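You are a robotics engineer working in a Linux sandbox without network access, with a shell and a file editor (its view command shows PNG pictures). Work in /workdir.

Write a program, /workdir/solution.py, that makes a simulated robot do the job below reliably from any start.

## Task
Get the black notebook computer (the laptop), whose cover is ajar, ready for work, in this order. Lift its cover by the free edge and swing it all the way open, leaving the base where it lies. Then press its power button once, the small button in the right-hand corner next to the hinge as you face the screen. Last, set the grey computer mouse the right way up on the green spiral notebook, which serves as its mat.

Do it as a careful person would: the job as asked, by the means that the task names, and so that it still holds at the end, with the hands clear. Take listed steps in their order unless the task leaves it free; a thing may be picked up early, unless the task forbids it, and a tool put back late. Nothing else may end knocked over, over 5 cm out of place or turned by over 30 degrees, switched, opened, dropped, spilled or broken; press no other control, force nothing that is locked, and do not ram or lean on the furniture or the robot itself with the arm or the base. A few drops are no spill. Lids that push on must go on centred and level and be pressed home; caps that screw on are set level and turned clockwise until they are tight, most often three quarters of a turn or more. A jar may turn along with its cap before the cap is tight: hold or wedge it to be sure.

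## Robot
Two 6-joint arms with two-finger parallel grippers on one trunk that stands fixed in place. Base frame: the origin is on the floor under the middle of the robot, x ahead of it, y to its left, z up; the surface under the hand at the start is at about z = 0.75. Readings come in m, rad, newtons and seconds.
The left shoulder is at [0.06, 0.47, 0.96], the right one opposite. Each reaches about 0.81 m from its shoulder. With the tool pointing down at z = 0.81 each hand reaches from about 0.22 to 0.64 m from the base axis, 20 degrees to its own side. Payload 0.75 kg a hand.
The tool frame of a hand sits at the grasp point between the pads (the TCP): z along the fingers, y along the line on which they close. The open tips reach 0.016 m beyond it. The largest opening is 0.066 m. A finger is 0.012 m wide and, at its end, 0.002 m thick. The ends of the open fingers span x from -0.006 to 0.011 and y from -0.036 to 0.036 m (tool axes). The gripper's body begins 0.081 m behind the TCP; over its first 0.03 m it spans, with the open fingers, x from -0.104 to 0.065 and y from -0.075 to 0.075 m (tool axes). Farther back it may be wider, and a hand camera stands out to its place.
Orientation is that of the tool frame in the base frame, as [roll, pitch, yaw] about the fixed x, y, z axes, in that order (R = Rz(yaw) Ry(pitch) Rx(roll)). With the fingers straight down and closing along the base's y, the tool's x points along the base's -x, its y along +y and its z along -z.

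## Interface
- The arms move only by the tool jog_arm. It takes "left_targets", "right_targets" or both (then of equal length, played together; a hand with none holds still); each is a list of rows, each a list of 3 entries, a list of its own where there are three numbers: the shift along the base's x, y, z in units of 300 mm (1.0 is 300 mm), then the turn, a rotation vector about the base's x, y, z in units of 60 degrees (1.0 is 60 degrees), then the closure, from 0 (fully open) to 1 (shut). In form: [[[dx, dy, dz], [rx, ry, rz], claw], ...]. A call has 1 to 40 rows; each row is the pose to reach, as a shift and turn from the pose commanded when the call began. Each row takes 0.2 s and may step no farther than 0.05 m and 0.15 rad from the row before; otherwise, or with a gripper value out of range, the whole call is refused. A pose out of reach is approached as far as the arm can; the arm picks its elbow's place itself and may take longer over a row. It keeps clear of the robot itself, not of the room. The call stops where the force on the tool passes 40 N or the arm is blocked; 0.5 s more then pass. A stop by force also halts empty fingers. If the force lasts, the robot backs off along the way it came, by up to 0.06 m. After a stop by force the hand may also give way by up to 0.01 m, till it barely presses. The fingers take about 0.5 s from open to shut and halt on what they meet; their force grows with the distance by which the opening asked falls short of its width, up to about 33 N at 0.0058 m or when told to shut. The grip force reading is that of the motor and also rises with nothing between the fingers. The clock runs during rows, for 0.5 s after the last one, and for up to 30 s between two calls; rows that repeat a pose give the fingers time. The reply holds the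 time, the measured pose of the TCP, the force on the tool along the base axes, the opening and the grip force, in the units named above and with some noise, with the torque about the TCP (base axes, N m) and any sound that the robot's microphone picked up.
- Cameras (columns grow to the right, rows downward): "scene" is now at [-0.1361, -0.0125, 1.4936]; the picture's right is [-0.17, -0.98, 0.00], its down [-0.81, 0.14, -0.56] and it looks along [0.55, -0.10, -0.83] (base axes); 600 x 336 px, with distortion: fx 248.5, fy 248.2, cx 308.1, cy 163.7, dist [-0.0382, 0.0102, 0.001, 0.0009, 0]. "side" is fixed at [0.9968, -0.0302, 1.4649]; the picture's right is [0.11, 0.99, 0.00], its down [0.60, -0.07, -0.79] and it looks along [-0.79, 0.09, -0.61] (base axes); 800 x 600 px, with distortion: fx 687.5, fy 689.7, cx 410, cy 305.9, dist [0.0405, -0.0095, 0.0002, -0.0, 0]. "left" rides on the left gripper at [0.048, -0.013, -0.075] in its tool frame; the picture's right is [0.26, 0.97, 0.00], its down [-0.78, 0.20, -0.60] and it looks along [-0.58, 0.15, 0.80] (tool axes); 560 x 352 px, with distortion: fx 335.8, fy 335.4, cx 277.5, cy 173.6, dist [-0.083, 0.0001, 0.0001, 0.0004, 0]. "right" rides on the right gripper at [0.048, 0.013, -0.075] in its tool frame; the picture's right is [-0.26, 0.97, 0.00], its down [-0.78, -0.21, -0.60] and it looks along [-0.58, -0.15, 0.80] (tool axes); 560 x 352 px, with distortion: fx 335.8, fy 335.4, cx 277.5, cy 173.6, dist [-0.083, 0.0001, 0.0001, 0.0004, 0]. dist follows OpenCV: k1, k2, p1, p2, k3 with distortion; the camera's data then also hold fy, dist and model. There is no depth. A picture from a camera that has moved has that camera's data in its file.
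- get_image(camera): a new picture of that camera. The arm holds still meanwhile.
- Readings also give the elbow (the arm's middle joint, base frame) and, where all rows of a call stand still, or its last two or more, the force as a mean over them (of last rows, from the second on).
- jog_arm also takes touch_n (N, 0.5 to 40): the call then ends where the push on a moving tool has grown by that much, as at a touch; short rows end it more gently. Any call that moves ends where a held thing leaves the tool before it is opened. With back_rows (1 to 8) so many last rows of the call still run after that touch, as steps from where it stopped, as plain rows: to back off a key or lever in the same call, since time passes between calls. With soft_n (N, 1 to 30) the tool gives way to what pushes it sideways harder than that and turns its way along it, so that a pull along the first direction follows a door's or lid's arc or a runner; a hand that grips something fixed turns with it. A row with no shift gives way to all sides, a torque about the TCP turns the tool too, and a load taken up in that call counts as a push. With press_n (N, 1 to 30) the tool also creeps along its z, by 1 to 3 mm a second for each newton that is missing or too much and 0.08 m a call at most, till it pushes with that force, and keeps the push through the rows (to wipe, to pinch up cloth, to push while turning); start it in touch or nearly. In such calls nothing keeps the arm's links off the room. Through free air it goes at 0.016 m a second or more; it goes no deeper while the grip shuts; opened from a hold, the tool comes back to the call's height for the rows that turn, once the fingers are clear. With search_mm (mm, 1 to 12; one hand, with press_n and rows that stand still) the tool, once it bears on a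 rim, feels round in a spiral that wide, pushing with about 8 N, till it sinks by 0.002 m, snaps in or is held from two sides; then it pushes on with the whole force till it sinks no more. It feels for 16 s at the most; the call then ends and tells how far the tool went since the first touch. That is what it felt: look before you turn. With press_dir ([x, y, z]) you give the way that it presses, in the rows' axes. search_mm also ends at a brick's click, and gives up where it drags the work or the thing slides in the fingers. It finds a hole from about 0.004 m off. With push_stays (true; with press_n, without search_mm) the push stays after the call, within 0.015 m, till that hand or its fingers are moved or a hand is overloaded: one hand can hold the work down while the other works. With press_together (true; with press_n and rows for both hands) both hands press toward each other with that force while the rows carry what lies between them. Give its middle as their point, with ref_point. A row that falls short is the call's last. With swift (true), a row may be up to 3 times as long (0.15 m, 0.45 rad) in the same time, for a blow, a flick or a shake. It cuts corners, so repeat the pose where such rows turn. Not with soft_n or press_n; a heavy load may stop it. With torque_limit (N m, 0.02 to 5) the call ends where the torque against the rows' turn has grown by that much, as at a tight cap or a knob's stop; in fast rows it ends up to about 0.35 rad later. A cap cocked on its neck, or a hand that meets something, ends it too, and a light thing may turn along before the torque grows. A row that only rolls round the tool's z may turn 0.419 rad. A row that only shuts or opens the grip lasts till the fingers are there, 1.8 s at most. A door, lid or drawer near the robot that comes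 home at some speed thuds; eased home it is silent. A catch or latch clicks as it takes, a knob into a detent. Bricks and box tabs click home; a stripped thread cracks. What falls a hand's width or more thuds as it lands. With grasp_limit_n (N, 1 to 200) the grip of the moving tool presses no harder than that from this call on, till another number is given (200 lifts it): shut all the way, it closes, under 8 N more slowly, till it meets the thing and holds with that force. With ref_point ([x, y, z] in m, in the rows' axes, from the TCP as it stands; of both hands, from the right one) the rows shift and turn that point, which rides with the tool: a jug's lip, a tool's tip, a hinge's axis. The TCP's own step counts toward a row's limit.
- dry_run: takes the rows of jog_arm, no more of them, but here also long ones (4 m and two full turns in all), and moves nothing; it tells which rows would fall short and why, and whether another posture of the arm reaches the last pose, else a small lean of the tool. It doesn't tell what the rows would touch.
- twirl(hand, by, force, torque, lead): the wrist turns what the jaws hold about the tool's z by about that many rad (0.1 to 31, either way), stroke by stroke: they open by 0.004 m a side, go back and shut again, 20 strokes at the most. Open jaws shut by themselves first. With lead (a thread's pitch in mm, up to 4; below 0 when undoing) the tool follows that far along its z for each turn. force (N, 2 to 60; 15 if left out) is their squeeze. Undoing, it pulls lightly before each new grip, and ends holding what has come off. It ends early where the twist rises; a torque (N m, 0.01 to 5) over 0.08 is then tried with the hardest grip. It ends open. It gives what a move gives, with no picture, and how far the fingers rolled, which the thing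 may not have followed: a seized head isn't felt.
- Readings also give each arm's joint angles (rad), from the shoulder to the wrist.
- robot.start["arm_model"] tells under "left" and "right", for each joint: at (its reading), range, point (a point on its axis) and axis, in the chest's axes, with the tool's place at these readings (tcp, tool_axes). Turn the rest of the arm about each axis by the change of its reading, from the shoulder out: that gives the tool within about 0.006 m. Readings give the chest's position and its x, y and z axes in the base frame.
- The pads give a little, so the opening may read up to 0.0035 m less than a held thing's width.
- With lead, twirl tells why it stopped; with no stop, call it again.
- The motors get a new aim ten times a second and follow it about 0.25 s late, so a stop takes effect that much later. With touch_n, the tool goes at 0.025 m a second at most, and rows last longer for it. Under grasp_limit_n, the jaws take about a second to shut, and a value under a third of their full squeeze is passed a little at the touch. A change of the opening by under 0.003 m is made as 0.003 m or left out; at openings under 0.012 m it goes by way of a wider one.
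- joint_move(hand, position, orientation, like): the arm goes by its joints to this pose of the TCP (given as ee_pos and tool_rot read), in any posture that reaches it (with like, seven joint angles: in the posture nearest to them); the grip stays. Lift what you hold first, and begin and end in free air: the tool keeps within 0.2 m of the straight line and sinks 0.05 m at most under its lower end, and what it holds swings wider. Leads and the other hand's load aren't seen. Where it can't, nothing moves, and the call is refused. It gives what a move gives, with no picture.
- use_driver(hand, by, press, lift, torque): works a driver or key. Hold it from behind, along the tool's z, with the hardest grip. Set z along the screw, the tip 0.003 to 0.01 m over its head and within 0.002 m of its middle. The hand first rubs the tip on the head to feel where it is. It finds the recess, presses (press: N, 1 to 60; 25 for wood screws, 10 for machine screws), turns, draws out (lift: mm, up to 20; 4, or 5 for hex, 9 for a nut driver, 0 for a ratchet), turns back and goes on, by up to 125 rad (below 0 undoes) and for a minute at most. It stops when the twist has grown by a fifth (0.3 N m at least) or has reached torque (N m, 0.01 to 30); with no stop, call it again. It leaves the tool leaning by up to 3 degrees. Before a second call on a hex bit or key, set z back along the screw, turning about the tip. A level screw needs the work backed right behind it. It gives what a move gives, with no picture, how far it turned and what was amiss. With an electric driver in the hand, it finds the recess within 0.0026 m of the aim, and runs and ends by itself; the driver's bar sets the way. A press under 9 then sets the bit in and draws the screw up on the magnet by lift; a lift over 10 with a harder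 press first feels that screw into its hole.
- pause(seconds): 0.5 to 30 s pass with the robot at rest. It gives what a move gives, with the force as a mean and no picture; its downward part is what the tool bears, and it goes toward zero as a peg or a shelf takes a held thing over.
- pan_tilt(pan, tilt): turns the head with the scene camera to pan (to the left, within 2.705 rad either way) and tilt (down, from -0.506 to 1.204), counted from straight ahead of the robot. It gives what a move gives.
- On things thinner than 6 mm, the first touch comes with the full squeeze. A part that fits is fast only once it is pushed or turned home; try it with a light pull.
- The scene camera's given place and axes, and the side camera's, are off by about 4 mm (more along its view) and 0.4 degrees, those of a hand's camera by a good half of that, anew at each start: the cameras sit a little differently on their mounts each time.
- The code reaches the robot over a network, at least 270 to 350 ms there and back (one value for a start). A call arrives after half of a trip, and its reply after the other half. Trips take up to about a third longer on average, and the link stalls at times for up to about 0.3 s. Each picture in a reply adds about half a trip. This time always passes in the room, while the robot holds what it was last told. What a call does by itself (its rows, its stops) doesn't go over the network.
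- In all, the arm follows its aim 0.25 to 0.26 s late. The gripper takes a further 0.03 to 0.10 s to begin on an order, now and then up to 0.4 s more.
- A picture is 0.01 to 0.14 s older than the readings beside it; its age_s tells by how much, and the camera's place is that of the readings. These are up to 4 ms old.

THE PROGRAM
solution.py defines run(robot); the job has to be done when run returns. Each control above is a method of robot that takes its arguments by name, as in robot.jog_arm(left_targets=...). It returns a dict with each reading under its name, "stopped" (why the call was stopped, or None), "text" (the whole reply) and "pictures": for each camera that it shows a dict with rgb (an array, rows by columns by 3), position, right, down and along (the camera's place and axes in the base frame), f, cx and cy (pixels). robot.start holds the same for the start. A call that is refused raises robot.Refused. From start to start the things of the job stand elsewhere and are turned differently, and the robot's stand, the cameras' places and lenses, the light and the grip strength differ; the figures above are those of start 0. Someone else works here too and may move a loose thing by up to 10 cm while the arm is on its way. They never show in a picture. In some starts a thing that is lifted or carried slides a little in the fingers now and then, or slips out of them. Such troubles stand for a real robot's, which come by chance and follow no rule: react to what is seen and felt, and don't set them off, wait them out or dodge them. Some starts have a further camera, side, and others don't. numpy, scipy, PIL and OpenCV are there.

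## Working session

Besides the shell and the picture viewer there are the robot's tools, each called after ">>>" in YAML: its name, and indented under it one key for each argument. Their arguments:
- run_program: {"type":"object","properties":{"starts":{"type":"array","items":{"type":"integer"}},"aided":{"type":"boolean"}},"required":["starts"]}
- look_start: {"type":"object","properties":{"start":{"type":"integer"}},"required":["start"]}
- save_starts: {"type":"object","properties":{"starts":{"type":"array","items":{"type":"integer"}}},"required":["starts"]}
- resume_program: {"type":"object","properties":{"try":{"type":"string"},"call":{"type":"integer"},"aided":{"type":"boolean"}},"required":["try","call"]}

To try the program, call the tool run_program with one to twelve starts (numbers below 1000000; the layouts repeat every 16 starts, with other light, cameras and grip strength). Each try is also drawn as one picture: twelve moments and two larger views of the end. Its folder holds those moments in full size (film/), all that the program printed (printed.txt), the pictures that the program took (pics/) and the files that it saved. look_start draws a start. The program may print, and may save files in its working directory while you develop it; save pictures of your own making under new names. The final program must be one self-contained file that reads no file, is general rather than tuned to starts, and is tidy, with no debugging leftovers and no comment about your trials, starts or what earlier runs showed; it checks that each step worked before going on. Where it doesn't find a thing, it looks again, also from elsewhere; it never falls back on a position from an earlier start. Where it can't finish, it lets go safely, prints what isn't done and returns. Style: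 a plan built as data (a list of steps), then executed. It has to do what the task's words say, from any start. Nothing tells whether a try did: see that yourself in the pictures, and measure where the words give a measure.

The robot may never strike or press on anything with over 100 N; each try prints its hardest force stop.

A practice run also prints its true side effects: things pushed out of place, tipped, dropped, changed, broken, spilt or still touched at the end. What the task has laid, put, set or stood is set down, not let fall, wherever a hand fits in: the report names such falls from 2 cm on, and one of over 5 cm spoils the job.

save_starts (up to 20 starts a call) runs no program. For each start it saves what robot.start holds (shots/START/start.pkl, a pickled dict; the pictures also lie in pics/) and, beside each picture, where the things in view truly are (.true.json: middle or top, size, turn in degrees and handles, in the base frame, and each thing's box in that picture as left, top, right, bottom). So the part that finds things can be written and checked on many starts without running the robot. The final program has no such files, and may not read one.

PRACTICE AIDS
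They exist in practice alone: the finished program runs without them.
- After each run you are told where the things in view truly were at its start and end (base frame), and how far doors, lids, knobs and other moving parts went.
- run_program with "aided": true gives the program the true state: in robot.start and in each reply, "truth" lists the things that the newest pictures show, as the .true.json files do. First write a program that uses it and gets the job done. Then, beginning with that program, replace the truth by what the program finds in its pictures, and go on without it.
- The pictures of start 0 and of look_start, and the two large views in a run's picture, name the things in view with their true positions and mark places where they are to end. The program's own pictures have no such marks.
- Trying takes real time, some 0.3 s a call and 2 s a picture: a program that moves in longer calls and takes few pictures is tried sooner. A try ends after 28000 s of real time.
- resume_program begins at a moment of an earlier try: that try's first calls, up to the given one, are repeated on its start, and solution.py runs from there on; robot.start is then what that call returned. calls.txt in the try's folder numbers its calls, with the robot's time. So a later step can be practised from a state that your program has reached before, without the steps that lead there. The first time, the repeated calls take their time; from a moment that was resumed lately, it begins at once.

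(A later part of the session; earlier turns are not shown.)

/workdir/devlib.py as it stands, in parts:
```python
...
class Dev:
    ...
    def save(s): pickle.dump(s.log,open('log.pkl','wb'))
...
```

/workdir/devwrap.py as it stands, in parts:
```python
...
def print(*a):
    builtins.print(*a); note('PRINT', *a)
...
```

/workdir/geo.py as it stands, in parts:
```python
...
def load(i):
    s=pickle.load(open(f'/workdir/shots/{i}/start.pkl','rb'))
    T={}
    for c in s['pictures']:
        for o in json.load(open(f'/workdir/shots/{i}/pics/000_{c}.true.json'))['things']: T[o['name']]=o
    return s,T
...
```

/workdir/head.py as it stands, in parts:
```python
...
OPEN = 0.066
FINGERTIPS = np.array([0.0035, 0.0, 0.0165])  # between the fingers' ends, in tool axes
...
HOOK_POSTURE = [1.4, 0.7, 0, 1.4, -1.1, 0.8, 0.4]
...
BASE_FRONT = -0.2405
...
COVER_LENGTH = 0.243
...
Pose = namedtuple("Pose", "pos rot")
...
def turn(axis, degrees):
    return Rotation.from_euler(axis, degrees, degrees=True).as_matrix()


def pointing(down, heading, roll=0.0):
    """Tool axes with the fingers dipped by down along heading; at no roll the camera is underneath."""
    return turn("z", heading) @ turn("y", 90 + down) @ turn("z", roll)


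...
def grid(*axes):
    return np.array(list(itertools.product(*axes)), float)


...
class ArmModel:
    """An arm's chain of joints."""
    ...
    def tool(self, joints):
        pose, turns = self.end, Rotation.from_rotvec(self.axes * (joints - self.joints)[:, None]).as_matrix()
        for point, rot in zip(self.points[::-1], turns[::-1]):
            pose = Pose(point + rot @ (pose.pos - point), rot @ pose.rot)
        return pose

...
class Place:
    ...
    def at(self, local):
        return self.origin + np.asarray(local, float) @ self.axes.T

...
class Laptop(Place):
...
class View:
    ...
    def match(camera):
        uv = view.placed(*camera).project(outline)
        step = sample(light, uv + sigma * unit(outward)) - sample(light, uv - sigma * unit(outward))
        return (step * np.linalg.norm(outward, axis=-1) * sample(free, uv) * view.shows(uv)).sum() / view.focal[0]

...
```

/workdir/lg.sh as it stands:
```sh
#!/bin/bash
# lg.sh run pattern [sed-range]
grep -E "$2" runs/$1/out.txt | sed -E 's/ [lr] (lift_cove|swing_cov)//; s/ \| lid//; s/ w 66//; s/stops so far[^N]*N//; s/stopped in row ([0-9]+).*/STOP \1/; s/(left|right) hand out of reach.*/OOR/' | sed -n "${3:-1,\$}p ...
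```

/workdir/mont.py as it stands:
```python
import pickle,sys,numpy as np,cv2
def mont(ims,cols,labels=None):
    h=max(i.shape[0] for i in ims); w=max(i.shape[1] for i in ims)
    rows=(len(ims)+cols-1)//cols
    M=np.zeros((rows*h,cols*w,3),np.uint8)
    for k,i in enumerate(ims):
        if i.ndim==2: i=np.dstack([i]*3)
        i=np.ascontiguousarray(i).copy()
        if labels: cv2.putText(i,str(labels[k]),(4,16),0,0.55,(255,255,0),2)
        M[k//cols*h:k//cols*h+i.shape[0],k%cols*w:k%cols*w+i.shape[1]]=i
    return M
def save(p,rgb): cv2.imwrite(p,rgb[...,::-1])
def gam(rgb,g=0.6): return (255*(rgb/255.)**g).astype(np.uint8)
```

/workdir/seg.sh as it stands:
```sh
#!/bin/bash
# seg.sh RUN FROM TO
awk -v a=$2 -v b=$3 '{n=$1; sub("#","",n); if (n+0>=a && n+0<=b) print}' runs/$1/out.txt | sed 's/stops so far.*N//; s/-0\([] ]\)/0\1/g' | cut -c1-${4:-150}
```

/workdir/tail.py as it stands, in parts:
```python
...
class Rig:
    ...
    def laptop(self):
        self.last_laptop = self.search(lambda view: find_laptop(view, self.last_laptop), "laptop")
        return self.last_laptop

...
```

```bash
cd /workdir && for r in 037_start2002 037_start2014 038_start2036; do echo $r; ./lg.sh $r "swing_cov" | cut -c1-170; done; ./seg.sh 037_start2002 104 114 | cut -c1-120
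```

```text
037_start2002
84 [307 50 790] e [3 5 -14] 2 lag [0 -4 17] F [-3 -6 21] w 0 54.7 [9 -4 0] -2.3
85 [307 51 790] e [8 0 0] 1 lag [-8 -5 17] F [6 4 21] w 0 54.7 [10 -4 0] -2.3
90 [406 47 981] e [-14 -3 -19] 3 lag [15 -1 27] F [-21 21 -10] 55.7 [14 -7 0] -3.4 R [312 51 790] [6 3 18]
91 [425 47 996] e [-1 -3 -8] 1 lag [16 2 36] F [-19 16 -13] 62.3 [15 -7 0] -4.0 R [313 51 790] [6 0 20]
92 [448 47 1017] e [0 -2 2] 0 lag [16 5 34] F [-23 17 -12] 70.6 [15 -7 0] -4.0 R [314 52 790] [3 -6 22]
93 [474 45 1026] e [-2 -3 2] 1 lag [18 8 32] F [-23 16 -9] 78.5 [15 -7 0] -4.0 R [314 52 790] [2 -5 22]
94 [503 44 1045] e [0 -3 17] 2 lag [17 11 16] F [-21 13 -1] 87.4 [15 -7 0] -4.0 R [314 52 790] [3 -5 23]
95 [535 45 1032] e [2 -1 4] 1 lag [16 12 12] F [-21 12 2] 95.9 [15 -7 0] -4.0 R [314 52 790] [2 -4 21]
96 [549 45 1028] e [0 -0 2] 0 lag [16 12 10] F [-22 13 3] 100.1 [15 -7 0] -4.0 R [314 52 790] [3 -5 22]
97 [556 45 1025] e [0 -0 1] 0 lag [16 13 9] F [-21 12 5] 102.2 [15 -7 0] -4.0 R [314 52 790] [3 -5 22]
98 [564 44 1026] e [1 -1 3] 0 lag [15 13 7] F [-14 4 6] 104.4 [15 -7 0] -4.0 R [314 52 790] [3 -5 22]
99 [567 41 1022] e [-4 -4 1] 1 lag [19 17 5] F [-26 13 8] 105.0 [16 -7 0] -4.0 R [315 52 790] [5 -3 19]
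100 [570 39 1020] e [-4 -5 1] 0 lag [22 22 5] F [-30 14 7] 105.0 [19 -8 0] -4.6 R [318 53 790] [4 -6 19]
101 [569 41 1018] e [-1 2 -12] 3 lag [1 -2 12] F [-9 11 2] 105.0 [19 -8 0] -4.6 R [318 53 790] [0 -11 26]
037_start2014
86 [307 -1 785] e [3 4 -18] 2 lag [-2 -3 19] F [-2 -5 21] w 0 52.9 [6 -3 0] -1.7
87 [307 -0 785] e [8 0 -0] 1 lag [-10 -3 19] F [7 2 20] w 0 52.8 [6 -3 0] -1.7
92 [394 -5 976] e [-18 -6 -21] 4 lag [15 0 26] F [-20 23 -10] 53.5 [9 -5 0] -2.3 R [310 0 785] [8 3 19]
93 [411 -3 990] e [-3 -4 -8] 1 lag [18 5 35] F [-18 18 -13] 59.4 [10 -5 0] -2.9 R [311 1 786] [5 -0 22]
94 [432 -2 1011] e [-1 -2 1] 1 lag [20 8 33] F [-20 17 -11] 67.1 [11 -5 0] -2.9 R [312 2 785] [5 -1 22]
95 [457 -2 1022] e [-3 -2 2] 1 lag [23 11 32] F [-20 16 -8] 74.5 [11 -5 0] -2.9 R [312 2 785] [3 -3 22]
96 [488 -1 1035] e [3 -0 9] 1 lag [21 13 23] F [-21 14 -3] 83.7 [11 -5 0] -2.9 R [312 2 785] [4 -4 23]
97 [520 -1 1038] e [3 1 10] 1 lag [20 14 14] F [-21 13 1] 92.4 [11 -5 0] -2.9 R [312 2 785] [3 -3 22]
98 [548 -2 1031] e [2 0 5] 0 lag [19 15 9] F [-21 12 4] 100.3 [11 -5 0] -2.9 R [312 2 785] [5 -3 23]
99 [555 -2 1026] e [1 0 1] 0 lag [18 15 8] F [-21 13 5] 102.5 [11 -5 0] -2.9 R [312 2 785] [4 -3 22]
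100 [562 -3 1024] e [0 0 2] 0 lag [18 15 7] F [-21 12 5] 104.6 [11 -5 0] -2.9 R [312 2 785] [4 -5 22]
101 [565 -8 1025] e [-4 -5 4] 1 lag [22 20 2] F [-26 14 6] 105.0 [12 -5 0] -3.4 R [313 2 785] [3 -10 29]
102 [564 -7 1024] e [-1 1 -11] 2 lag [0 -1 11] F [-11 16 1] 105.0 [12 -5 0] -3.4 R [313 3 785] [-0 -12 26]
038_start2036
67 [355 -5 783] e [3 5 -18] 2 lag [-1 -4 22] F [-5 -8 22] w 0 54.5 [8 -5 0] -2.3
68 [355 -5 784] e [8 -0 0] 1 lag [-9 -4 22] F [7 3 20] w 0 54.4 [8 -5 0] -2.3
73 [456 -9 982] e [-12 -5 -18] 2 lag [15 2 29] F [-25 27 -11] 56.7 [10 -7 0] -2.9 R [359 -5 783] [4 -2 17]
74 [473 -9 997] e [-3 -5 -8] 1 lag [19 7 37] F [-24 20 -13] 62.6 [11 -7 0] -2.9 R [359 -5 784] [5 -1 21]
75 [495 -7 1017] e [-1 -3 2] 1 lag [20 10 35] F [-26 19 -11] 70.2 [11 -7 0] -2.9 R [360 -5 783] [2 -7 24]
76 [522 -9 1027] e [-1 -4 4] 1 lag [21 14 31] F [-27 19 -10] 78.3 [11 -7 0] -3.4 R [360 -5 783] [1 -6 23]
77 [555 -7 1045] e [4 -1 17] 2 lag [17 15 15] F [-20 13 -1] 87.7 [11 -7 0] -3.4 R [360 -5 783] [1 -6 22]
78 [583 -8 1028] e [-1 -0 -0] 0 lag [18 15 15] F [-26 17 -1] 95.4 [11 -7 0] -3.4 R [360 -5 783] [1 -6 22]
79 [599 -9 1029] e [1 -1 4] 1 lag [16 16 11] F [-23 16 0] 99.7 [11 -7 0] -3.4 R [360 -5 783] [1 -6 23]
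80 [605 -8 1026] e [-0 0 1] 0 lag [17 16 10] F [-27 18 -0] 101.5 [11 -7 0] -3.4 R [360 -5 783] [1 -6 22]
81 [612 -9 1023] e [0 -0 -0] 0 lag [16 16 10] F [-26 16 2] 103.6 [11 -7 0] -3.4 R [360 -5 783] [1 -7 22]
82 [618 -9 1024] e [-1 -0 3] 1 lag [17 16 7] F [-28 19 3] 105.0 [11 -7 0] -3.4 R [360 -4 783] [1 -7 25]
83 [619 -17 1022] e [-6 -8 3] 1 lag [23 25 4] F [7 -9 2] 105.0 [13 -8 0] -4.0 R [362 -4 784] [-2 -2 2]  STOP 2
104 l reach [502 48 1051] e [3 1 4] 0 lag [-4 2 26] F [11 -12 -2] w 66 | lid 105.0 [19 -8 0] -4.6 R [318 53 790] [2 -7 2
105 l reach [498 49 1059] e [-2 2 -7] 1 lag [-2 0 33] F [1 2 -8] w 66 | lid 105.0 [19 -8 0] -4.6 R [318 53 790] [3 -7 25
106 l reach [500 44 1115] e [0 -3 -2] 1 lag [-3 3 33] F [0 1 -8] w 66 | lid 105.0 [19 -8 0] -4.6 R [318 53 790] [3 -6 25
107 l withdraw [300 474 1078] e [0 4 -2] 3 lag [-4 0 5] F [12 -1 6] w 66 | lid 105.0 [19 -8 0] -4.6 R [317 53 790] [4 -6
108 r reach [311 51 790] e [4 1 0] 1 lag [-22 -7 17] F [4 -6 20] w 0 | lid 105.0 [13 -8 0] -4.0
109 r reach [294 43 790] e [-13 -8 -30] 4 lag [-9 0 46] F [4 2 1] w 0 | lid 105.0 [1 -7 0] -1.1
110 r reach [295 42 792] e [-12 -8 -27] 4 lag [3 8 73] F [7 11 -9] w 0 | lid 105.0 [1 -7 0] -1.1
111 r reach [302 48 817] e [-5 -2 -3] 1 lag [8 10 76] F [-2 -1 -8] w 0 | lid 105.0 [1 -7 0] -1.1
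112 r reach [264 39 875] e [8 7 8] 2 lag [0 3 68] F [9 17 -4] w 0 | lid 105.0 [1 -7 0] -1.1
113 r reach [257 31 868] e [1 -1 1] 0 lag [-1 3 67] F [8 18 -4] w 0 | lid 105.0 [1 -7 0] -1.1
114 r reach [242 -103 1052] e [0 5 4] 0 lag [0 -3 60] F [5 10 0] w 0 | lid 105.0 [1 -7 0] -1.1
```

```bash
cd /workdir && cat t28.py && python3 t28.py 038_start2036 swing_cov 0 30; python3 t28.py 039_start2004 swing_cov 0 30; python3 - <<'E'
import pickle,numpy as np
L=pickle.load(open('runs/039_start2004/log.pkl','rb'))
m=L[0][1]['arm_model']['left']
for k,v in m.items(): print(k,np.round(v,3).tolist() if not isinstance(v,str) else v)
E
```

```text
# joint torques (from the force reading) along strokes
from head import *
import pickle,sys,re
np.set_printoptions(precision=1,suppress=True,linewidth=200)
run=sys.argv[1]; L=pickle.load(open(f'runs/{run}/log.pkl','rb')); m=ArmModel(L[0][1]['arm_model']['left'],L[0][1]['chest position'])
def jac(q):
    P=m.tool(q); J=[]
    for k in (0,1,3,4,5,6):
        Q=m.tool(q+1e-4*np.eye(7)[k]); J.append(np.r_[Q.pos-P.pos,Rotation.from_matrix(Q.rot@P.rot.T).as_rotvec()]*1e4)
    return np.array(J).T
for l in [l for l in open(f'runs/{run}/out.txt') if sys.argv[2] in l][int(sys.argv[3]):int(sys.argv[4])]:
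    i=int(l.split()[0]); r=L[i][1]; q=np.array(r['left_joint angles']); tau=-jac(q).T@np.r_[r['left_contact_force'],r['left_wrist_torque']]
    print(i,re.search(r'\[.*?\]',l).group(0),re.search(r'lag.* R',l).group(0)[:-2],'q',np.round(np.degrees(np.delete(q,2))).astype(int),'tau',tau[:5],'STOP' if 'stopped in' in l else '')
at [1.072, 0.504, 0.0, 0.66, 0.0, 1.993, 1.07]
range [[-3.054, 3.054], [-1.815, 1.222], [0.0, 0.0], [0.035, 3.107], [-3.054, 3.054], [-1.833, 2.199], [-3.054, 3.054]]
point [[0.06, 0.47, -0.048], [0.06, 0.47, 0.0], [0.06, 0.47, 0.0], [0.154, 0.297, 0.234], [0.242, 0.136, 0.313], [0.286, 0.055, 0.353], [0.285, 0.056, 0.248]]
axis [[0.0, 0.0, -1.0], [0.878, 0.479, 0.0], [0.0, 0.0, 0.0], [0.878, 0.479, 0.0], [-0.44, 0.806, -0.396], [0.878, 0.479, -0.0], [0.008, -0.014, 1.0]]Traceback (most recent call last):
  File "/workdir/t28.py", line 13, in <module>
    print(i,re.search(r'\[.*?\]',l).group(0),re.search(r'lag.* R',l).group(0)[:-2],'q',np.round(np.degrees(np.delete(q,2))).astype(int),'tau',tau[:5],'STOP' if 'stopped in' in l else '')
                                             ^^^^^^^^^^^^^^^^^^^^^^^^^^^^^
AttributeError: 'NoneType' object has no attribute 'group'
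Traceback (most recent call last):
  File "/workdir/t28.py", line 13, in <module>
    print(i,re.search(r'\[.*?\]',l).group(0),re.search(r'lag.* R',l).group(0)[:-2],'q',np.round(np.degrees(np.delete(q,2))).astype(int),'tau',tau[:5],'STOP' if 'stopped in' in l else '')
                                             ^^^^^^^^^^^^^^^^^^^^^^^^^^^^^
AttributeError: 'NoneType' object has no attribute 'group'
Traceback (most recent call last):
  File "<stdin>", line 4, in <module>
numpy._core._exceptions._UFuncOutputCastingError: Cannot cast ufunc 'multiply' output from dtype('float64') to dtype('bool') with casting rule 'same_kind'
```

```bash
cd /workdir && python3 t28.py 038_start2036 "l swing_cov" 0 30; python3 t28.py 039_start2004 "l swing_cov" 0 30; python3 t28.py 039_start2020 "l swing_cov" 0 30;  python3 t28.py 039_start2020 "l lift_cov" 16 30
```

```text
73 [456 -9 982] lag [15 2 29] F [-25 27 -11] w 66 | lid 56.7 [10 -7 0] -2.9 q [ 54  28  77 -19  33 -37] tau [ -1.6  -5.7 -12.3  -1.1  -6.2] 
74 [473 -9 997] lag [19 7 37] F [-24 20 -13] w 66 | lid 62.6 [11 -7 0] -2.9 q [ 52  28  74 -19  33 -38] tau [ -2.9  -7.4 -12.   -1.4  -5.8] 
75 [495 -7 1017] lag [20 10 35] F [-26 19 -11] w 66 | lid 70.2 [11 -7 0] -2.9 q [ 51  29  70 -23  32 -37] tau [ -3.8  -5.9 -10.8  -1.8  -5.5] 
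76 [522 -9 1027] lag [21 14 31] F [-27 19 -10] w 66 | lid 78.3 [11 -7 0] -3.4 q [ 50  32  65 -25  32 -38] tau [ -3.7  -5.1 -10.   -1.9  -5.2] 
77 [555 -7 1045] lag [17 15 15] F [-20 13 -1] w 66 | lid 87.7 [11 -7 0] -3.4 q [ 48  35  59 -29  31 -39] tau [-3.1  0.6 -4.  -1.1 -2.8] 
78 [583 -8 1028] lag [18 15 15] F [-26 17 -1] w 66 | lid 95.4 [11 -7 0] -3.4 q [ 47  41  54 -33  29 -38] tau [-3.2  0.4 -4.9 -1.2 -3.4] 
79 [599 -9 1029] lag [16 16 11] F [-23 16 0] w 66 | lid 99.7 [11 -7 0] -3.4 q [ 46  43  50 -35  28 -38] tau [-2.5  1.7 -3.2 -0.9 -2.7] 
80 [605 -8 1026] lag [17 16 10] F [-27 18 -0] w 66 | lid 101.5 [11 -7 0] -3.4 q [ 46  44  49 -36  28 -37] tau [-3.2  1.4 -4.  -0.9 -3.1] 
81 [612 -9 1023] lag [16 16 10] F [-26 16 2] w 66 | lid 103.6 [11 -7 0] -3.4 q [ 45  46  48 -37  27 -37] tau [-3.   3.  -2.6 -0.8 -2.6] 
82 [618 -9 1024] lag [17 16 7] F [-28 19 3] w 66 | lid 105.0 [11 -7 0] -3.4 q [ 45  47  46 -37  27 -37] tau [-2.4  3.8 -2.4 -0.6 -2.9] 
83 [619 -17 1022] lag [23 25 4] F [7 -9 2] w 66 | lid 105.0 [13 -8 0] -4.0 q [ 45  49  43 -35  28 -39] tau [-1.2  0.7  1.8 -0.   1.1] STOP
97 [460 3 969] lag [15 2 31] F [-28 20 -7] w 66 | lid 50.2 [23 -19 0] -6.9 q [  45   27   87   44   19 -109] tau [ -4.8  -4.2 -11.2   0.6  -5.1] 
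98 [476 3 983] lag [19 8 41] F [-28 14 -14] w 66 | lid 55.8 [23 -19 0] -7.4 q [  44   28   83   40   22 -103] tau [ -6.8  -8.2 -12.5   0.5  -5.7] 
99 [498 3 1005] lag [19 12 39] F [-30 14 -12] w 66 | lid 64.3 [23 -19 0] -7.4 q [  43   28   78   37   23 -102] tau [ -7.9  -6.6 -11.5   0.3  -5.9] 
100 [522 -0 1019] lag [23 18 37] F [-33 12 -11] w 66 | lid 72.2 [23 -19 0] -7.4 q [  41   31   73   38   23 -105] tau [ -9.6  -5.5 -10.8  -0.1  -6.1] 
101 [546 -4 1027] lag [28 24 33] F [-32 10 -6] w 66 | lid 79.7 [23 -19 0] -7.4 q [  40   34   68   39   23 -109] tau [-10.4  -3.4  -8.6  -0.4  -6.3] 
102 [586 7 1044] lag [18 17 16] F [-29 12 0] w 66 | lid 90.6 [24 -19 0] -7.4 q [  37   37   61   38   22 -111] tau [-7.1  1.6 -4.5 -0.4 -4.5] 
103 [614 -4 1030] lag [17 17 12] F [-32 13 2] w 66 | lid 99.1 [24 -19 0] -7.4 q [  37   45   52   40   22 -116] tau [-7.9  3.1 -3.  -0.5 -3.8] 
104 [620 -5 1025] lag [18 19 11] F [-29 11 4] w 66 | lid 101.1 [24 -19 0] -7.4 q [  36   46   50   40   21 -117] tau [-7.6  3.9 -2.  -0.6 -3.8] 
105 [629 -3 1025] lag [17 17 10] F [-33 11 3] w 66 | lid 103.6 [24 -19 0] -7.4 q [  36   48   48   41   22 -120] tau [-9.   4.  -2.1 -0.7 -3.7] 
106 [634 -6 1023] lag [18 18 8] F [-34 14 6] w 66 | lid 105.0 [24 -19 0] -7.4 q [  36   49   46   41   21 -120] tau [-8.4  5.6 -1.3 -0.9 -3.9] 
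107 [637 -11 1023] lag [22 23 5] F [-10 5 -2] w 66 | lid 105.0 [26 -20 0] -8.6 q [  36   51   42   39   23 -118] tau [-1.7 -0.6 -1.7 -0.1 -1.1] STOP
102 [475 4 966] lag [17 3 33] F [-30 20 -8] w 66 | lid 50.2 [27 -27 0] -8.6 q [  44   29   83 -138  -22   74] tau [ -5.1  -4.7 -11.4   0.6   5.4] 
103 [489 3 980] lag [20 9 46] F [-28 14 -13] w 66 | lid 55.4 [28 -27 0] -8.6 q [  43   29   80 -138  -23   74] tau [ -7.1  -7.8 -12.3   0.7   6. ] 
104 [510 4 1006] lag [20 12 42] F [-31 16 -12] w 66 | lid 64.0 [29 -27 0] -8.6 q [  42   30   76 -140  -24   76] tau [ -7.4  -6.3 -11.7   0.5   6.2] 
105 [534 0 1018] lag [24 17 40] F [-35 15 -12] w 66 | lid 71.6 [29 -27 0] -8.6 q [  41   33   70 -140  -24   73] tau [ -8.9  -6.2 -11.7   0.2   6.6] 
106 [563 -4 1027] lag [25 22 36] F [-13 9 -5] w 66 | lid 80.3 [29 -27 0] -8.6 q [  39   37   62 -142  -25   72] tau [-1.3 -2.1 -4.2  0.2  2. ] STOP
133 [580 -15 1010] lag [18 11 31] F [17 -12 2] w 66 | lid 81.8 [35 -31 0] -11.5 q [  38   43   55 -139  -27   67] tau [ 1.7  0.1  3.3 -0.1 -2.1] STOP
65 [400 -100 946] lag [5 -3 32] F [-5 10 -5] w 66 | lid 40.8 [7 -5 0] -1.1 q [ 68  41  68 -56  35  -2] tau [ 0.2 -3.9 -4.7 -0.9 -1.8] 
66 [386 -101 937] lag [-1 -2 37] F [5 -11 -7] w 14 | lid 43.0 [9 -7 0] -1.7 q [ 68  40  68 -52  36  -3] tau [-1.2 -3.8  0.2 -0.1  1.8] 
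67 [404 -100 956] lag [8 -2 29] F [-12 21 -7] w 66 | lid 43.0 [9 -7 0] -1.7 q [ 67  40  66 -50  36  -7] tau [ 0.6 -4.8 -7.7 -1.4 -3.6] 
68 [393 -100 942] lag [-1 -3 38] F [1 -0 -8] w 14 | lid 44.9 [12 -10 0] -2.9 q [ 68  41  66 -47  38  -8] tau [ 0.2 -4.9 -2.9 -0.5 -0.1] 
69 [413 -101 961] lag [5 -2 29] F [-11 18 -5] w 66 | lid 44.9 [12 -10 0] -2.9 q [ 66  41  63 -45  37 -12] tau [ 0.4 -3.8 -6.5 -0.9 -3.6] 
70 [402 -102 952] lag [-2 -1 35] F [6 -13 -6] w 14 | lid 47.0 [15 -13 0] -4.0 q [ 66  41  63 -42  38 -12] tau [-1.1 -3.2  0.9  0.   2. ] 
71 [418 -104 973] lag [11 1 25] F [-19 33 -7] w 66 | lid 47.0 [15 -14 0] -4.0 q [ 65  42  58 -37  40 -20] tau [ 0.2 -4.3 -9.6 -1.3 -5.6] 
72 [408 -103 959] lag [-1 0 33] F [12 -25 -2] w 14 | lid 48.7 [20 -19 0] -5.2 q [ 66  42  59 -37  41 -17] tau [-1.8 -1.   4.7  0.3  4.3] 
73 [427 -104 980] lag [10 1 24] F [-19 32 -7] w 66 | lid 48.7 [20 -19 0] -5.2 q [ 64  43  55 -34  41 -23] tau [ 0.7 -3.8 -9.  -1.  -5.7] 
74 [417 -103 966] lag [-1 0 33] F [10 -20 -3] w 14 | lid 50.3 [23 -23 0] -6.9 q [ 64  43  55 -32  43 -22] tau [-1.8 -1.5  3.2  0.2  3.6] 
75 [416 -102 954] lag [1 -1 22] F [8 -19 3] w 66 | lid 50.3 [23 -23 0] -6.9 q [ 64  43  57 -33  41 -20] tau [-1.9  2.   4.9  0.3  3.1] 
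```

```bash
cd /workdir && cat > t29.py <<'E'
# which model explains the force reading of a freely moving arm?
from head import *
import pickle,sys,re,glob
np.set_printoptions(precision=2,suppress=True,linewidth=200)
K=(0,1,3,4,5,6)
def jac(m,q):
    P=m.tool(q); J=[]
    for k in K:
        Q=m.tool(q+1e-4*np.eye(7)[k]); J.append(np.r_[Q.pos-P.pos,Rotation.from_matrix(Q.rot@P.rot.T).as_rotvec()]*1e4)
    return np.array(J).T
for run in sys.argv[1].split(','):
    L=pickle.load(open(f'runs/{run}/log.pkl','rb')); m=ArmModel(L[0][1]['arm_model']['left'],L[0][1]['chest position'])
    D=[]
    for l in open(f'runs/{run}/out.txt'):
        if not re.match(r'\d+ l (enter|reach|hover|straddle)',l): continue
        i=int(l.split()[0]); n,r=L[i]
        if n!='jog_arm': continue
        j=i-1
        while 'left_joint angles' not in L[j][1]: j-=1
        q=np.array(r['left_joint angles']); dq=np.delete(q-L[j][1]['left_joint angles'],2)
        if np.abs(dq[:3]).min()<0.004: continue
        D.append((jac(m,q),np.clip(dq/0.01,-1,1),np.array(r['left_contact_force']),np.array(r['left_wrist_torque']),q,i))
    print(run,len(D))
    for name,A in [('full',lambda J:np.linalg.inv(J.T)[:3]),('pos',lambda J:np.linalg.pinv(J[:3].T))]+[(f'damp{d}',lambda J,d=d:(np.linalg.inv(J@J.T+d*d*np.eye(6))@J)[:3]) for d in (0.01,0.02,0.05)]:
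        M=np.vstack([-A(J)*s for J,s,*_ in D]); y=np.hstack([d[2] for d in D])
        f=np.linalg.lstsq(M,y,rcond=None)[0]; print('  ',name,f,'rms',(M@f-y).std().round(2),'of',y.std().round(2))
    if len(sys.argv)>2:
        for J,s,F,T,q,i in D: print(i,np.degrees(np.delete(q,2)).round(),s,F,T)
E
python3 t29.py 039_start2020,037_start2002,037_start2014,038_start2036,037_start2004; python3 t29.py 039_start2020 1 | tail -22
```

```text
039_start2020 11
   full [0.94 2.63 1.95 0.01 0.04 0.03] rms 1.47 of 10.94
   pos [   1.71    3.1     3.71   -4.66    0.48 4782.63] rms 2.71 of 10.94
   damp0.01 [0.9  2.63 1.99 0.01 0.05 0.03] rms 1.4 of 10.94
   damp0.02 [0.79 2.66 2.08 0.02 0.08 0.03] rms 1.26 of 10.94
   damp0.05 [ 0.29  2.86  2.59 -0.01  0.27  0.08] rms 1.13 of 10.94
037_start2002 11
   full [ 0.29  1.48  1.8   0.04  0.34 -0.07] rms 2.12 of 5.98
   pos [   0.03    1.95    3.2    -0.1    -0.59 1870.88] rms 2.18 of 5.98
   damp0.01 [ 0.29  1.49  1.8   0.05  0.34 -0.07] rms 2.12 of 5.98
   damp0.02 [ 0.29  1.5   1.83  0.07  0.34 -0.07] rms 2.1 of 5.98
   damp0.05 [ 0.31  1.61  1.98  0.23  0.32 -0.06] rms 2.05 of 5.98
037_start2014 13
   full [ 0.43  2.59  1.78 -0.07  0.29 -0.15] rms 1.26 of 8.22
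   pos [  -0.06    2.23    3.45    0.65    0.91 -736.82] rms 2.54 of 8.22
   damp0.01 [ 0.43  2.6   1.79 -0.07  0.29 -0.14] rms 1.25 of 8.22
   damp0.02 [ 0.42  2.63  1.81 -0.05  0.29 -0.13] rms 1.25 of 8.22
   damp0.05 [ 0.4   2.78  2.    0.02  0.26 -0.01] rms 1.33 of 8.22
038_start2036 8
   full [ 0.06  2.51  2.08 -0.44  0.09  0.13] rms 1.96 of 12.97
   pos [   -2.25     2.98     3.86    -4.27     0.25 -2413.45] rms 2.47 of 12.97
   damp0.01 [ 0.05  2.54  2.1  -0.41  0.11  0.13] rms 1.92 of 12.97
   damp0.02 [ 0.02  2.62  2.15 -0.32  0.17  0.14] rms 1.84 of 12.97
   damp0.05 [-0.1   3.08  2.55  0.22  0.41  0.17] rms 1.72 of 12.97
037_start2004 17
   full [ 0.31  2.89  1.95  0.    0.32 -0.07] rms 0.82 of 11.96
   pos [  -0.78    1.86    5.2    -4.73    0.24 1029.27] rms 2.24 of 11.96
   damp0.01 [ 0.32  2.9   1.97  0.    0.31 -0.06] rms 0.81 of 11.96
   damp0.02 [ 0.32  2.91  2.03 -0.01  0.29 -0.04] rms 0.8 of 11.96
   damp0.05 [ 0.34  3.    2.42 -0.11  0.2   0.12] rms 0.87 of 11.96
039_start2020 11
   full [0.94 2.63 1.95 0.01 0.04 0.03] rms 1.47 of 10.94
   pos [   1.71    3.1     3.71   -4.66    0.48 4782.63] rms 2.71 of 10.94
   damp0.01 [0.9  2.63 1.99 0.01 0.05 0.03] rms 1.4 of 10.94
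   damp0.02 [0.79 2.66 2.08 0.02 0.08 0.03] rms 1.26 of 10.94
   damp0.05 [ 0.29  2.86  2.59 -0.01  0.27  0.08] rms 1.13 of 10.94
48 [ 75.  45.  79. -80.  36.  29.] [-1.   1.  -1.  -1.  -1.  -0.9] [-6.3 17.5  5.1] [ 0.09 -0.08  0.45]
77 [ 68.  39.  58. -36.  45. -19.] [ 1. -1.  1. -1.  1.  1.] [ 11.3 -25.1   0.3] [-0.33 -0.03 -0.21]
99 [  50.   15.  102. -126.   -8.   61.] [ 0.8  1.   1.   1.   1.  -1. ] [ 3.4 -0.3  4. ] [ 0.15  0.28 -0.34]
101 [ 47.  24.  98. -96.  -9.  30.] [-1.  1. -1.  1. -1. -1.] [-10.5   8.5   3.5] [ 0.05 -0.15  0.38]
107 [  41.   32.   75. -137.  -20.   69.] [ 1. -1.  1.  1.  1. -1.] [ 19.3 -13.8  -0.8] [ 0.23  0.26 -0.3 ]
108 [  45.   22.   84. -145.  -20.   79.] [ 1. -1.  1. -1.  1.  1.] [ 16.4 -12.4  -0.4] [ 0.18  0.39 -0.27]
109 [  45.   21.   83. -148.  -22.   82.] [-0.5 -1.  -1.  -1.  -1.   1. ] [-1.5  0.6 -9.5] [-0.23 -0.22  0.18]
131 [  42.   25.   79. -138.  -20.   69.] [ 0.6  1.   1.   1.   1.  -1. ] [ 3.8 -2.2  6.2] [ 0.25  0.27 -0.31]
132 [  39.   35.   68. -136.  -23.   65.] [-1.  1. -1.  1. -1. -1.] [-18.1  12.1  -1.1] [-0.08 -0.31  0.25]
134 [  39.   36.   67. -138.  -23.   67.] [ 1.  -1.   1.   1.   1.  -0.5] [ 19.1 -13.3  -1.5] [ 0.17  0.29 -0.3 ]
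135 [  42.   25.   78. -139.  -20.   69.] [ 1. -1.  1. -1.  1.  1.] [ 17.3 -12.3  -0.4] [ 0.12  0.3  -0.29]
```

```bash
cd /workdir && cat > t30.py <<'E'
# swing schedules: joint path, friction reading, clearance between hands
from head import *
import pickle,sys
from scipy.spatial import cKDTree
np.set_printoptions(precision=0,suppress=True,linewidth=200)
L=pickle.load(open('runs/039_start2020/log.pkl','rb')); S=L[0][1]
ml,mr=[ArmModel(S['arm_model'][n],S['chest position']) for n in ('left','right')]
K=[0,1,3,4,5,6]
def ik(m,P,q0):
    def f(v):
        Q=m.tool(np.insert(v,2,0)); return np.r_[Q.pos-P.pos,0.2*Rotation.from_matrix(Q.rot@P.rot.T).as_rotvec()]
    return np.insert(least_squares(f,np.delete(q0,2)).x,2,0)
def jac(m,q):
    P=m.tool(q); return np.array([np.r_[Q.pos-P.pos,Rotation.from_matrix(Q.rot@P.rot.T).as_rotvec()]*1e4 for k in K for Q in [m.tool(q+1e-4*np.eye(7)[k])]]).T
BODY=np.vstack([grid(np.r_[-.104:.065:18j],np.r_[-.075:.075:16j],(-.081,-.096,-.111)),grid(np.r_[-.04:.04:5j],np.r_[-.04:.04:5j],np.r_[-.24:-.11:10j])])
def mk(dips,skews):
    def hook(laptop, side, angle, depth=0.022, opening=OPEN, gap=0.0, back=0.0):
        dip = np.interp(angle,*dips); skew=np.interp(angle,*skews)
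        rot = laptop.axes @ turn("y", dip) @ turn("z", -skew) @ pointing(0, 0, 90)
        edge = turn("y", angle) @ [-COVER_LENGTH, side, -gap]
        tip = edge + turn("y", max(angle, dip)) @ X * depth - turn("y", dip) @ X * back
        return Pose(laptop.at(tip) - rot @ [0, -opening / 2, FINGERTIPS[2]], rot)
    return hook
def show(name,hook,sidef):
    print(name)
    for xy in ((.544,-.13),(.494,-.13),(.494,-.03),(.444,-.13)):
        lap=Laptop(*xy,-2,50); side=sidef(*xy)
        rot = lap.axes @ pointing(68, 87, -95); pin = Pose(lap.at([BASE_FRONT + 0.04, side, 0.0]) - rot @ Z * FINGERTIPS[2], rot)
        T=cKDTree(BODY@pin.rot.T+pin.pos); q=np.array(HOOK_POSTURE,float); out=[]
        for P in [hook(lap,side,50,.025,gap=OPEN/2,back=.043),hook(lap,side,50,.025,gap=.016)]+[hook(lap,side,a) for a in (58,66,74,82,90,98,106)]+[hook(lap,side,a,.025,gap=OPEN/2,back=.043) for a in (105,80,65)]:
            q=ik(ml,P,q); F=np.linalg.inv(jac(ml,q).T)[:3]@np.array([.5,-2.8,2,0,0,0])
            out.append((np.linalg.norm(F),np.degrees(q[4]),np.degrees(q[5]),1000*T.query(BODY@P.rot.T+P.pos)[0].min()))
        o=np.round(out).astype(int).T; print(' ',xy,round(side,3)); [print('     ',n,' '.join(f'{v:4d}' for v in r)) for n,r in zip(('F ','q4','q5','cl'),o)]
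if __name__=='__main__':
    show('v5',mk(([20,40,60,105],[37,38,50,27]),([20,46,105],[25,27,23])),lambda x,y:np.clip(x-y-.565,.075,.14))
    show('new',mk(([20,40,56,90,105],[37,38,47,20,10]),([20,46,105],[25,27,20])),lambda x,y:np.clip(x-y-.52,.075,.145))
E
python3 t30.py
```

```text
v5
  (0.544, -0.13) 0.109
      F    18   18   21   22   24   26   29   32   38   25   21   20
      q4  -52  -50  -24  -22  -25  -29  -32  -35  -38  -54  -37  -29
      q5   28   24   31   33   33   32   31   29   28   28   34   34
      cl   45   12   15   19   19   17   29   43   68   15   37   41
  (0.494, -0.13) 0.075
      F    18   19   21   22   24   25   27   30   34   25   22   20
      q4  -55  -54  -32  -30  -33  -37  -40  -45  -48  -59  -43  -36
      q5   34   30   35   36   36   36   34   32   31   33   39   39
      cl   45   12   15   19   19   17   29   43   68   15   37   41
  (0.494, -0.03) 0.075
      F    16   16   17   18   18   18   19   20   20   18   17   17
      q4  -63  -66  -32  -29  -34  -39  -46  -55  -65  -73  -46  -37
      q5   27   21   24   26   25   23   21   19   18   23   29   30
      cl   45   12   15   19   19   17   29   43   68   15   37   41
  (0.444, -0.13) 0.075
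      F    18   18   20   20   21   22   23   24   26   22   20   19
      q4  -58  -59  -38  -37  -40  -44  -49  -55  -60  -66  -48  -41
      q5   39   33   36   37   37   36   34   33   31   36   41   41
      cl   45   12   15   19   19   17   29   43   68   15   37   41
new
  (0.544, -0.13) 0.145
      F    17   17   19   19   20   20   21   22   23   19   18   18
      q4  -56  -54  -32  -44  -56  -71  -87 -100 -110 -113  -74  -51
      q5   25   20   25   24   24   23   23   24   26   33   29   28
      cl   45   11   11   10    4    6    8   37   66    4    5   35
  (0.494, -0.13) 0.104
      F    17   18   19   19   20   20   21   22   23   20   19   18
      q4  -58  -58  -41  -50  -61  -72  -85  -96 -105 -105  -73  -54
      q5   32   27   31   31   30   30   31   31   32   40   37   35
      cl   45   11   11   10    4    6    8   37   66    4    5   35
  (0.494, -0.03) 0.075
      F    16   16   17   17   17   17   18   18   19   17   17   16
      q4  -64  -67  -43  -55  -69  -84 -100 -112 -122 -117  -81  -59
      q5   27   21   24   24   24   24   26   28   31   39   32   30
      cl   45   11   11   10    4    6    8   37   66    4    5   35
  (0.444, -0.13) 0.075
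      F    18   18   19   20   20   21   21   22   23   20   19   19
      q4  -58  -59  -46  -54  -63  -73  -84  -93 -101 -100  -72  -56
      q5   39   34   36   37   37   37   37   38   38   46   44   42
      cl   45   11   11   10    4    6    8   37   66    4    5   35
```

```bash
cd /workdir && ls runs/038_start2036 runs/038_start2036/film runs/039_start2004/film; cat show.py; grep -n "" runs/038_start2036/calls.txt | sed -n '70,86p' | cut -c1-80
```

```text
runs/038_start2036:
calls.txt
film
film.png
log.pkl
out.txt
pics
printed.txt
solution.py

runs/038_start2036/film:
00_0s.png
01_12s.png
02_21s.png
03_36s.png
04_51s.png
05_67s.png
06_77s.png
07_96s.png
08_104s.png
09_129s.png
10_153s.png
11_169s.png

runs/039_start2004/film:
00_0s.png
01_16s.png
02_28s.png
03_47s.png
04_61s.png
05_78s.png
06_95s.png
07_121s.png
08_144s.png
09_156s.png
10_186s.png
11_215s.png
import sys,pickle
from mont import *
# usage: show.py run cols width idx[:x0,y0,x1,y1]...
L=pickle.load(open(f'runs/{sys.argv[1]}/log.pkl','rb')); cols=int(sys.argv[2]); W=int(sys.argv[3])
ims=[];lab=[]
for a in sys.argv[4:]:
    i=int(a.split(':')[0])
    for c,p in L[i][1]['pictures'].items():
        im=p['rgb']
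        if ':' in a:
            x0,y0,x1,y1=map(int,a.split(':')[1].split(',')); im=im[y0:y1,x0:x1]
        ims.append(cv2.resize(gam(im,0.55),(W,int(W*im.shape[0]/im.shape[1])),interpolation=cv2.INTER_AREA if W<im.shape[1] else cv2.INTER_CUBIC));lab.append(f'{i} {L[i][0]}')
save('tmp/a.png',mont(ims,cols,lab))
70:70 125.7 s jog_arm
71:71 127.0 s jog_arm
72:72 128.6 s jog_arm
73:73 131.3 s jog_arm
74:74 133.2 s jog_arm
75:75 135.0 s jog_arm
76:76 136.8 s jog_arm
77:77 138.9 s jog_arm
78:78 140.7 s jog_arm
79:79 142.4 s jog_arm
80:80 143.6 s jog_arm
81:81 145.0 s jog_arm
82:82 146.2 s jog_arm
83:83 147.9 s jog_arm
84:84 148.9 s jog_arm
85:85 150.2 s jog_arm
86:86 151.6 s jog_arm
```

```bash
cd /workdir && grep -E "^(95|96|97|98|99|100|101|102) " runs/039_start2004/calls.txt; python3 - <<'E'
from PIL import Image
a=Image.open('runs/038_start2036/film/09_129s.png');b=Image.open('runs/039_start2004/film/10_186s.png');print(a.size)
c=Image.new('RGB',(a.width*2,a.height));c.paste(a,(0,0));c.paste(b,(a.width,0));c.save('tmp/a.png')
E
```

```text
95 170.8 s jog_arm
96 172.6 s jog_arm
97 175.0 s jog_arm
98 176.9 s jog_arm
99 178.7 s jog_arm
100 180.6 s jog_arm
101 182.4 s jog_arm
102 184.3 s jog_arm
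(640, 400)
```

View /workdir/tmp/a.png

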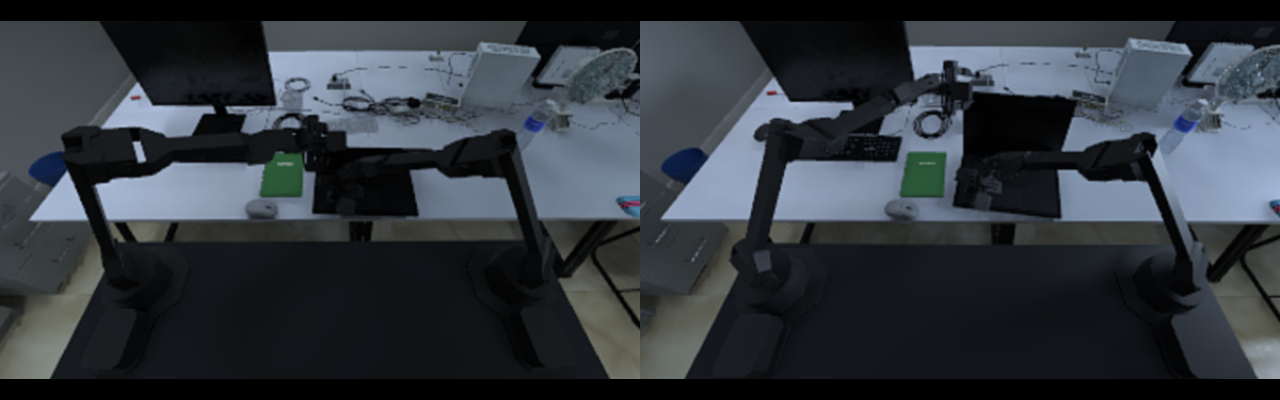

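```bash
cd /workdir && sed -i 's/BASE_FRONT + 0.04, side, 0.0/BASE_FRONT + 0.04, side-OFF, 0.0/' t30.py && python3 - <<'E'
import t30
from t30 import *
t30.OFF=0.015
show('new',mk(([20,40,58,105],[37,38,49,12]),([20,46,105],[25,27,22])),lambda x,y:np.clip(x-y-.52,.09,.145))
E
```

```text
new
  (0.544, -0.13) 0.145
      F    17   17   19   19   20   21   21   22   23   19   18   18
      q4  -55  -53  -22  -32  -43  -56  -73  -92 -108 -112  -63  -40
      q5   25   20   27   26   24   22   21   21   22   30   27   29
      cl   52   23   27   25   20   14   23   37   65    4   25   45
  (0.494, -0.13) 0.104
      F    17   18   19   20   20   21   21   22   23   19   19   18
      q4  -57  -57  -32  -41  -51  -62  -75  -90 -103 -104  -64  -46
      q5   32   27   32   31   30   29   28   28   29   36   34   35
      cl   52   23   27   25   20   14   23   37   65    4   25   45
  (0.494, -0.03) 0.09
      F    16   16   17   17   17   17   18   18   18   17   16   16
      q4  -64  -67  -30  -42  -57  -74  -93 -112 -126 -120  -72  -48
      q5   26   20   23   22   21   20   21   23   27   34   27   28
      cl   52   23   27   25   20   14   23   37   65    4   25   45
  (0.444, -0.13) 0.09
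      F    17   17   19   19   20   20   20   21   21   19   19   18
      q4  -59  -60  -39  -47  -56  -67  -79  -92 -103 -101  -67  -50
      q5   38   32   34   35   34   33   33   33   34   42   40   40
      cl   52   23   27   25   20   14   23   37   65    4   25   45
```

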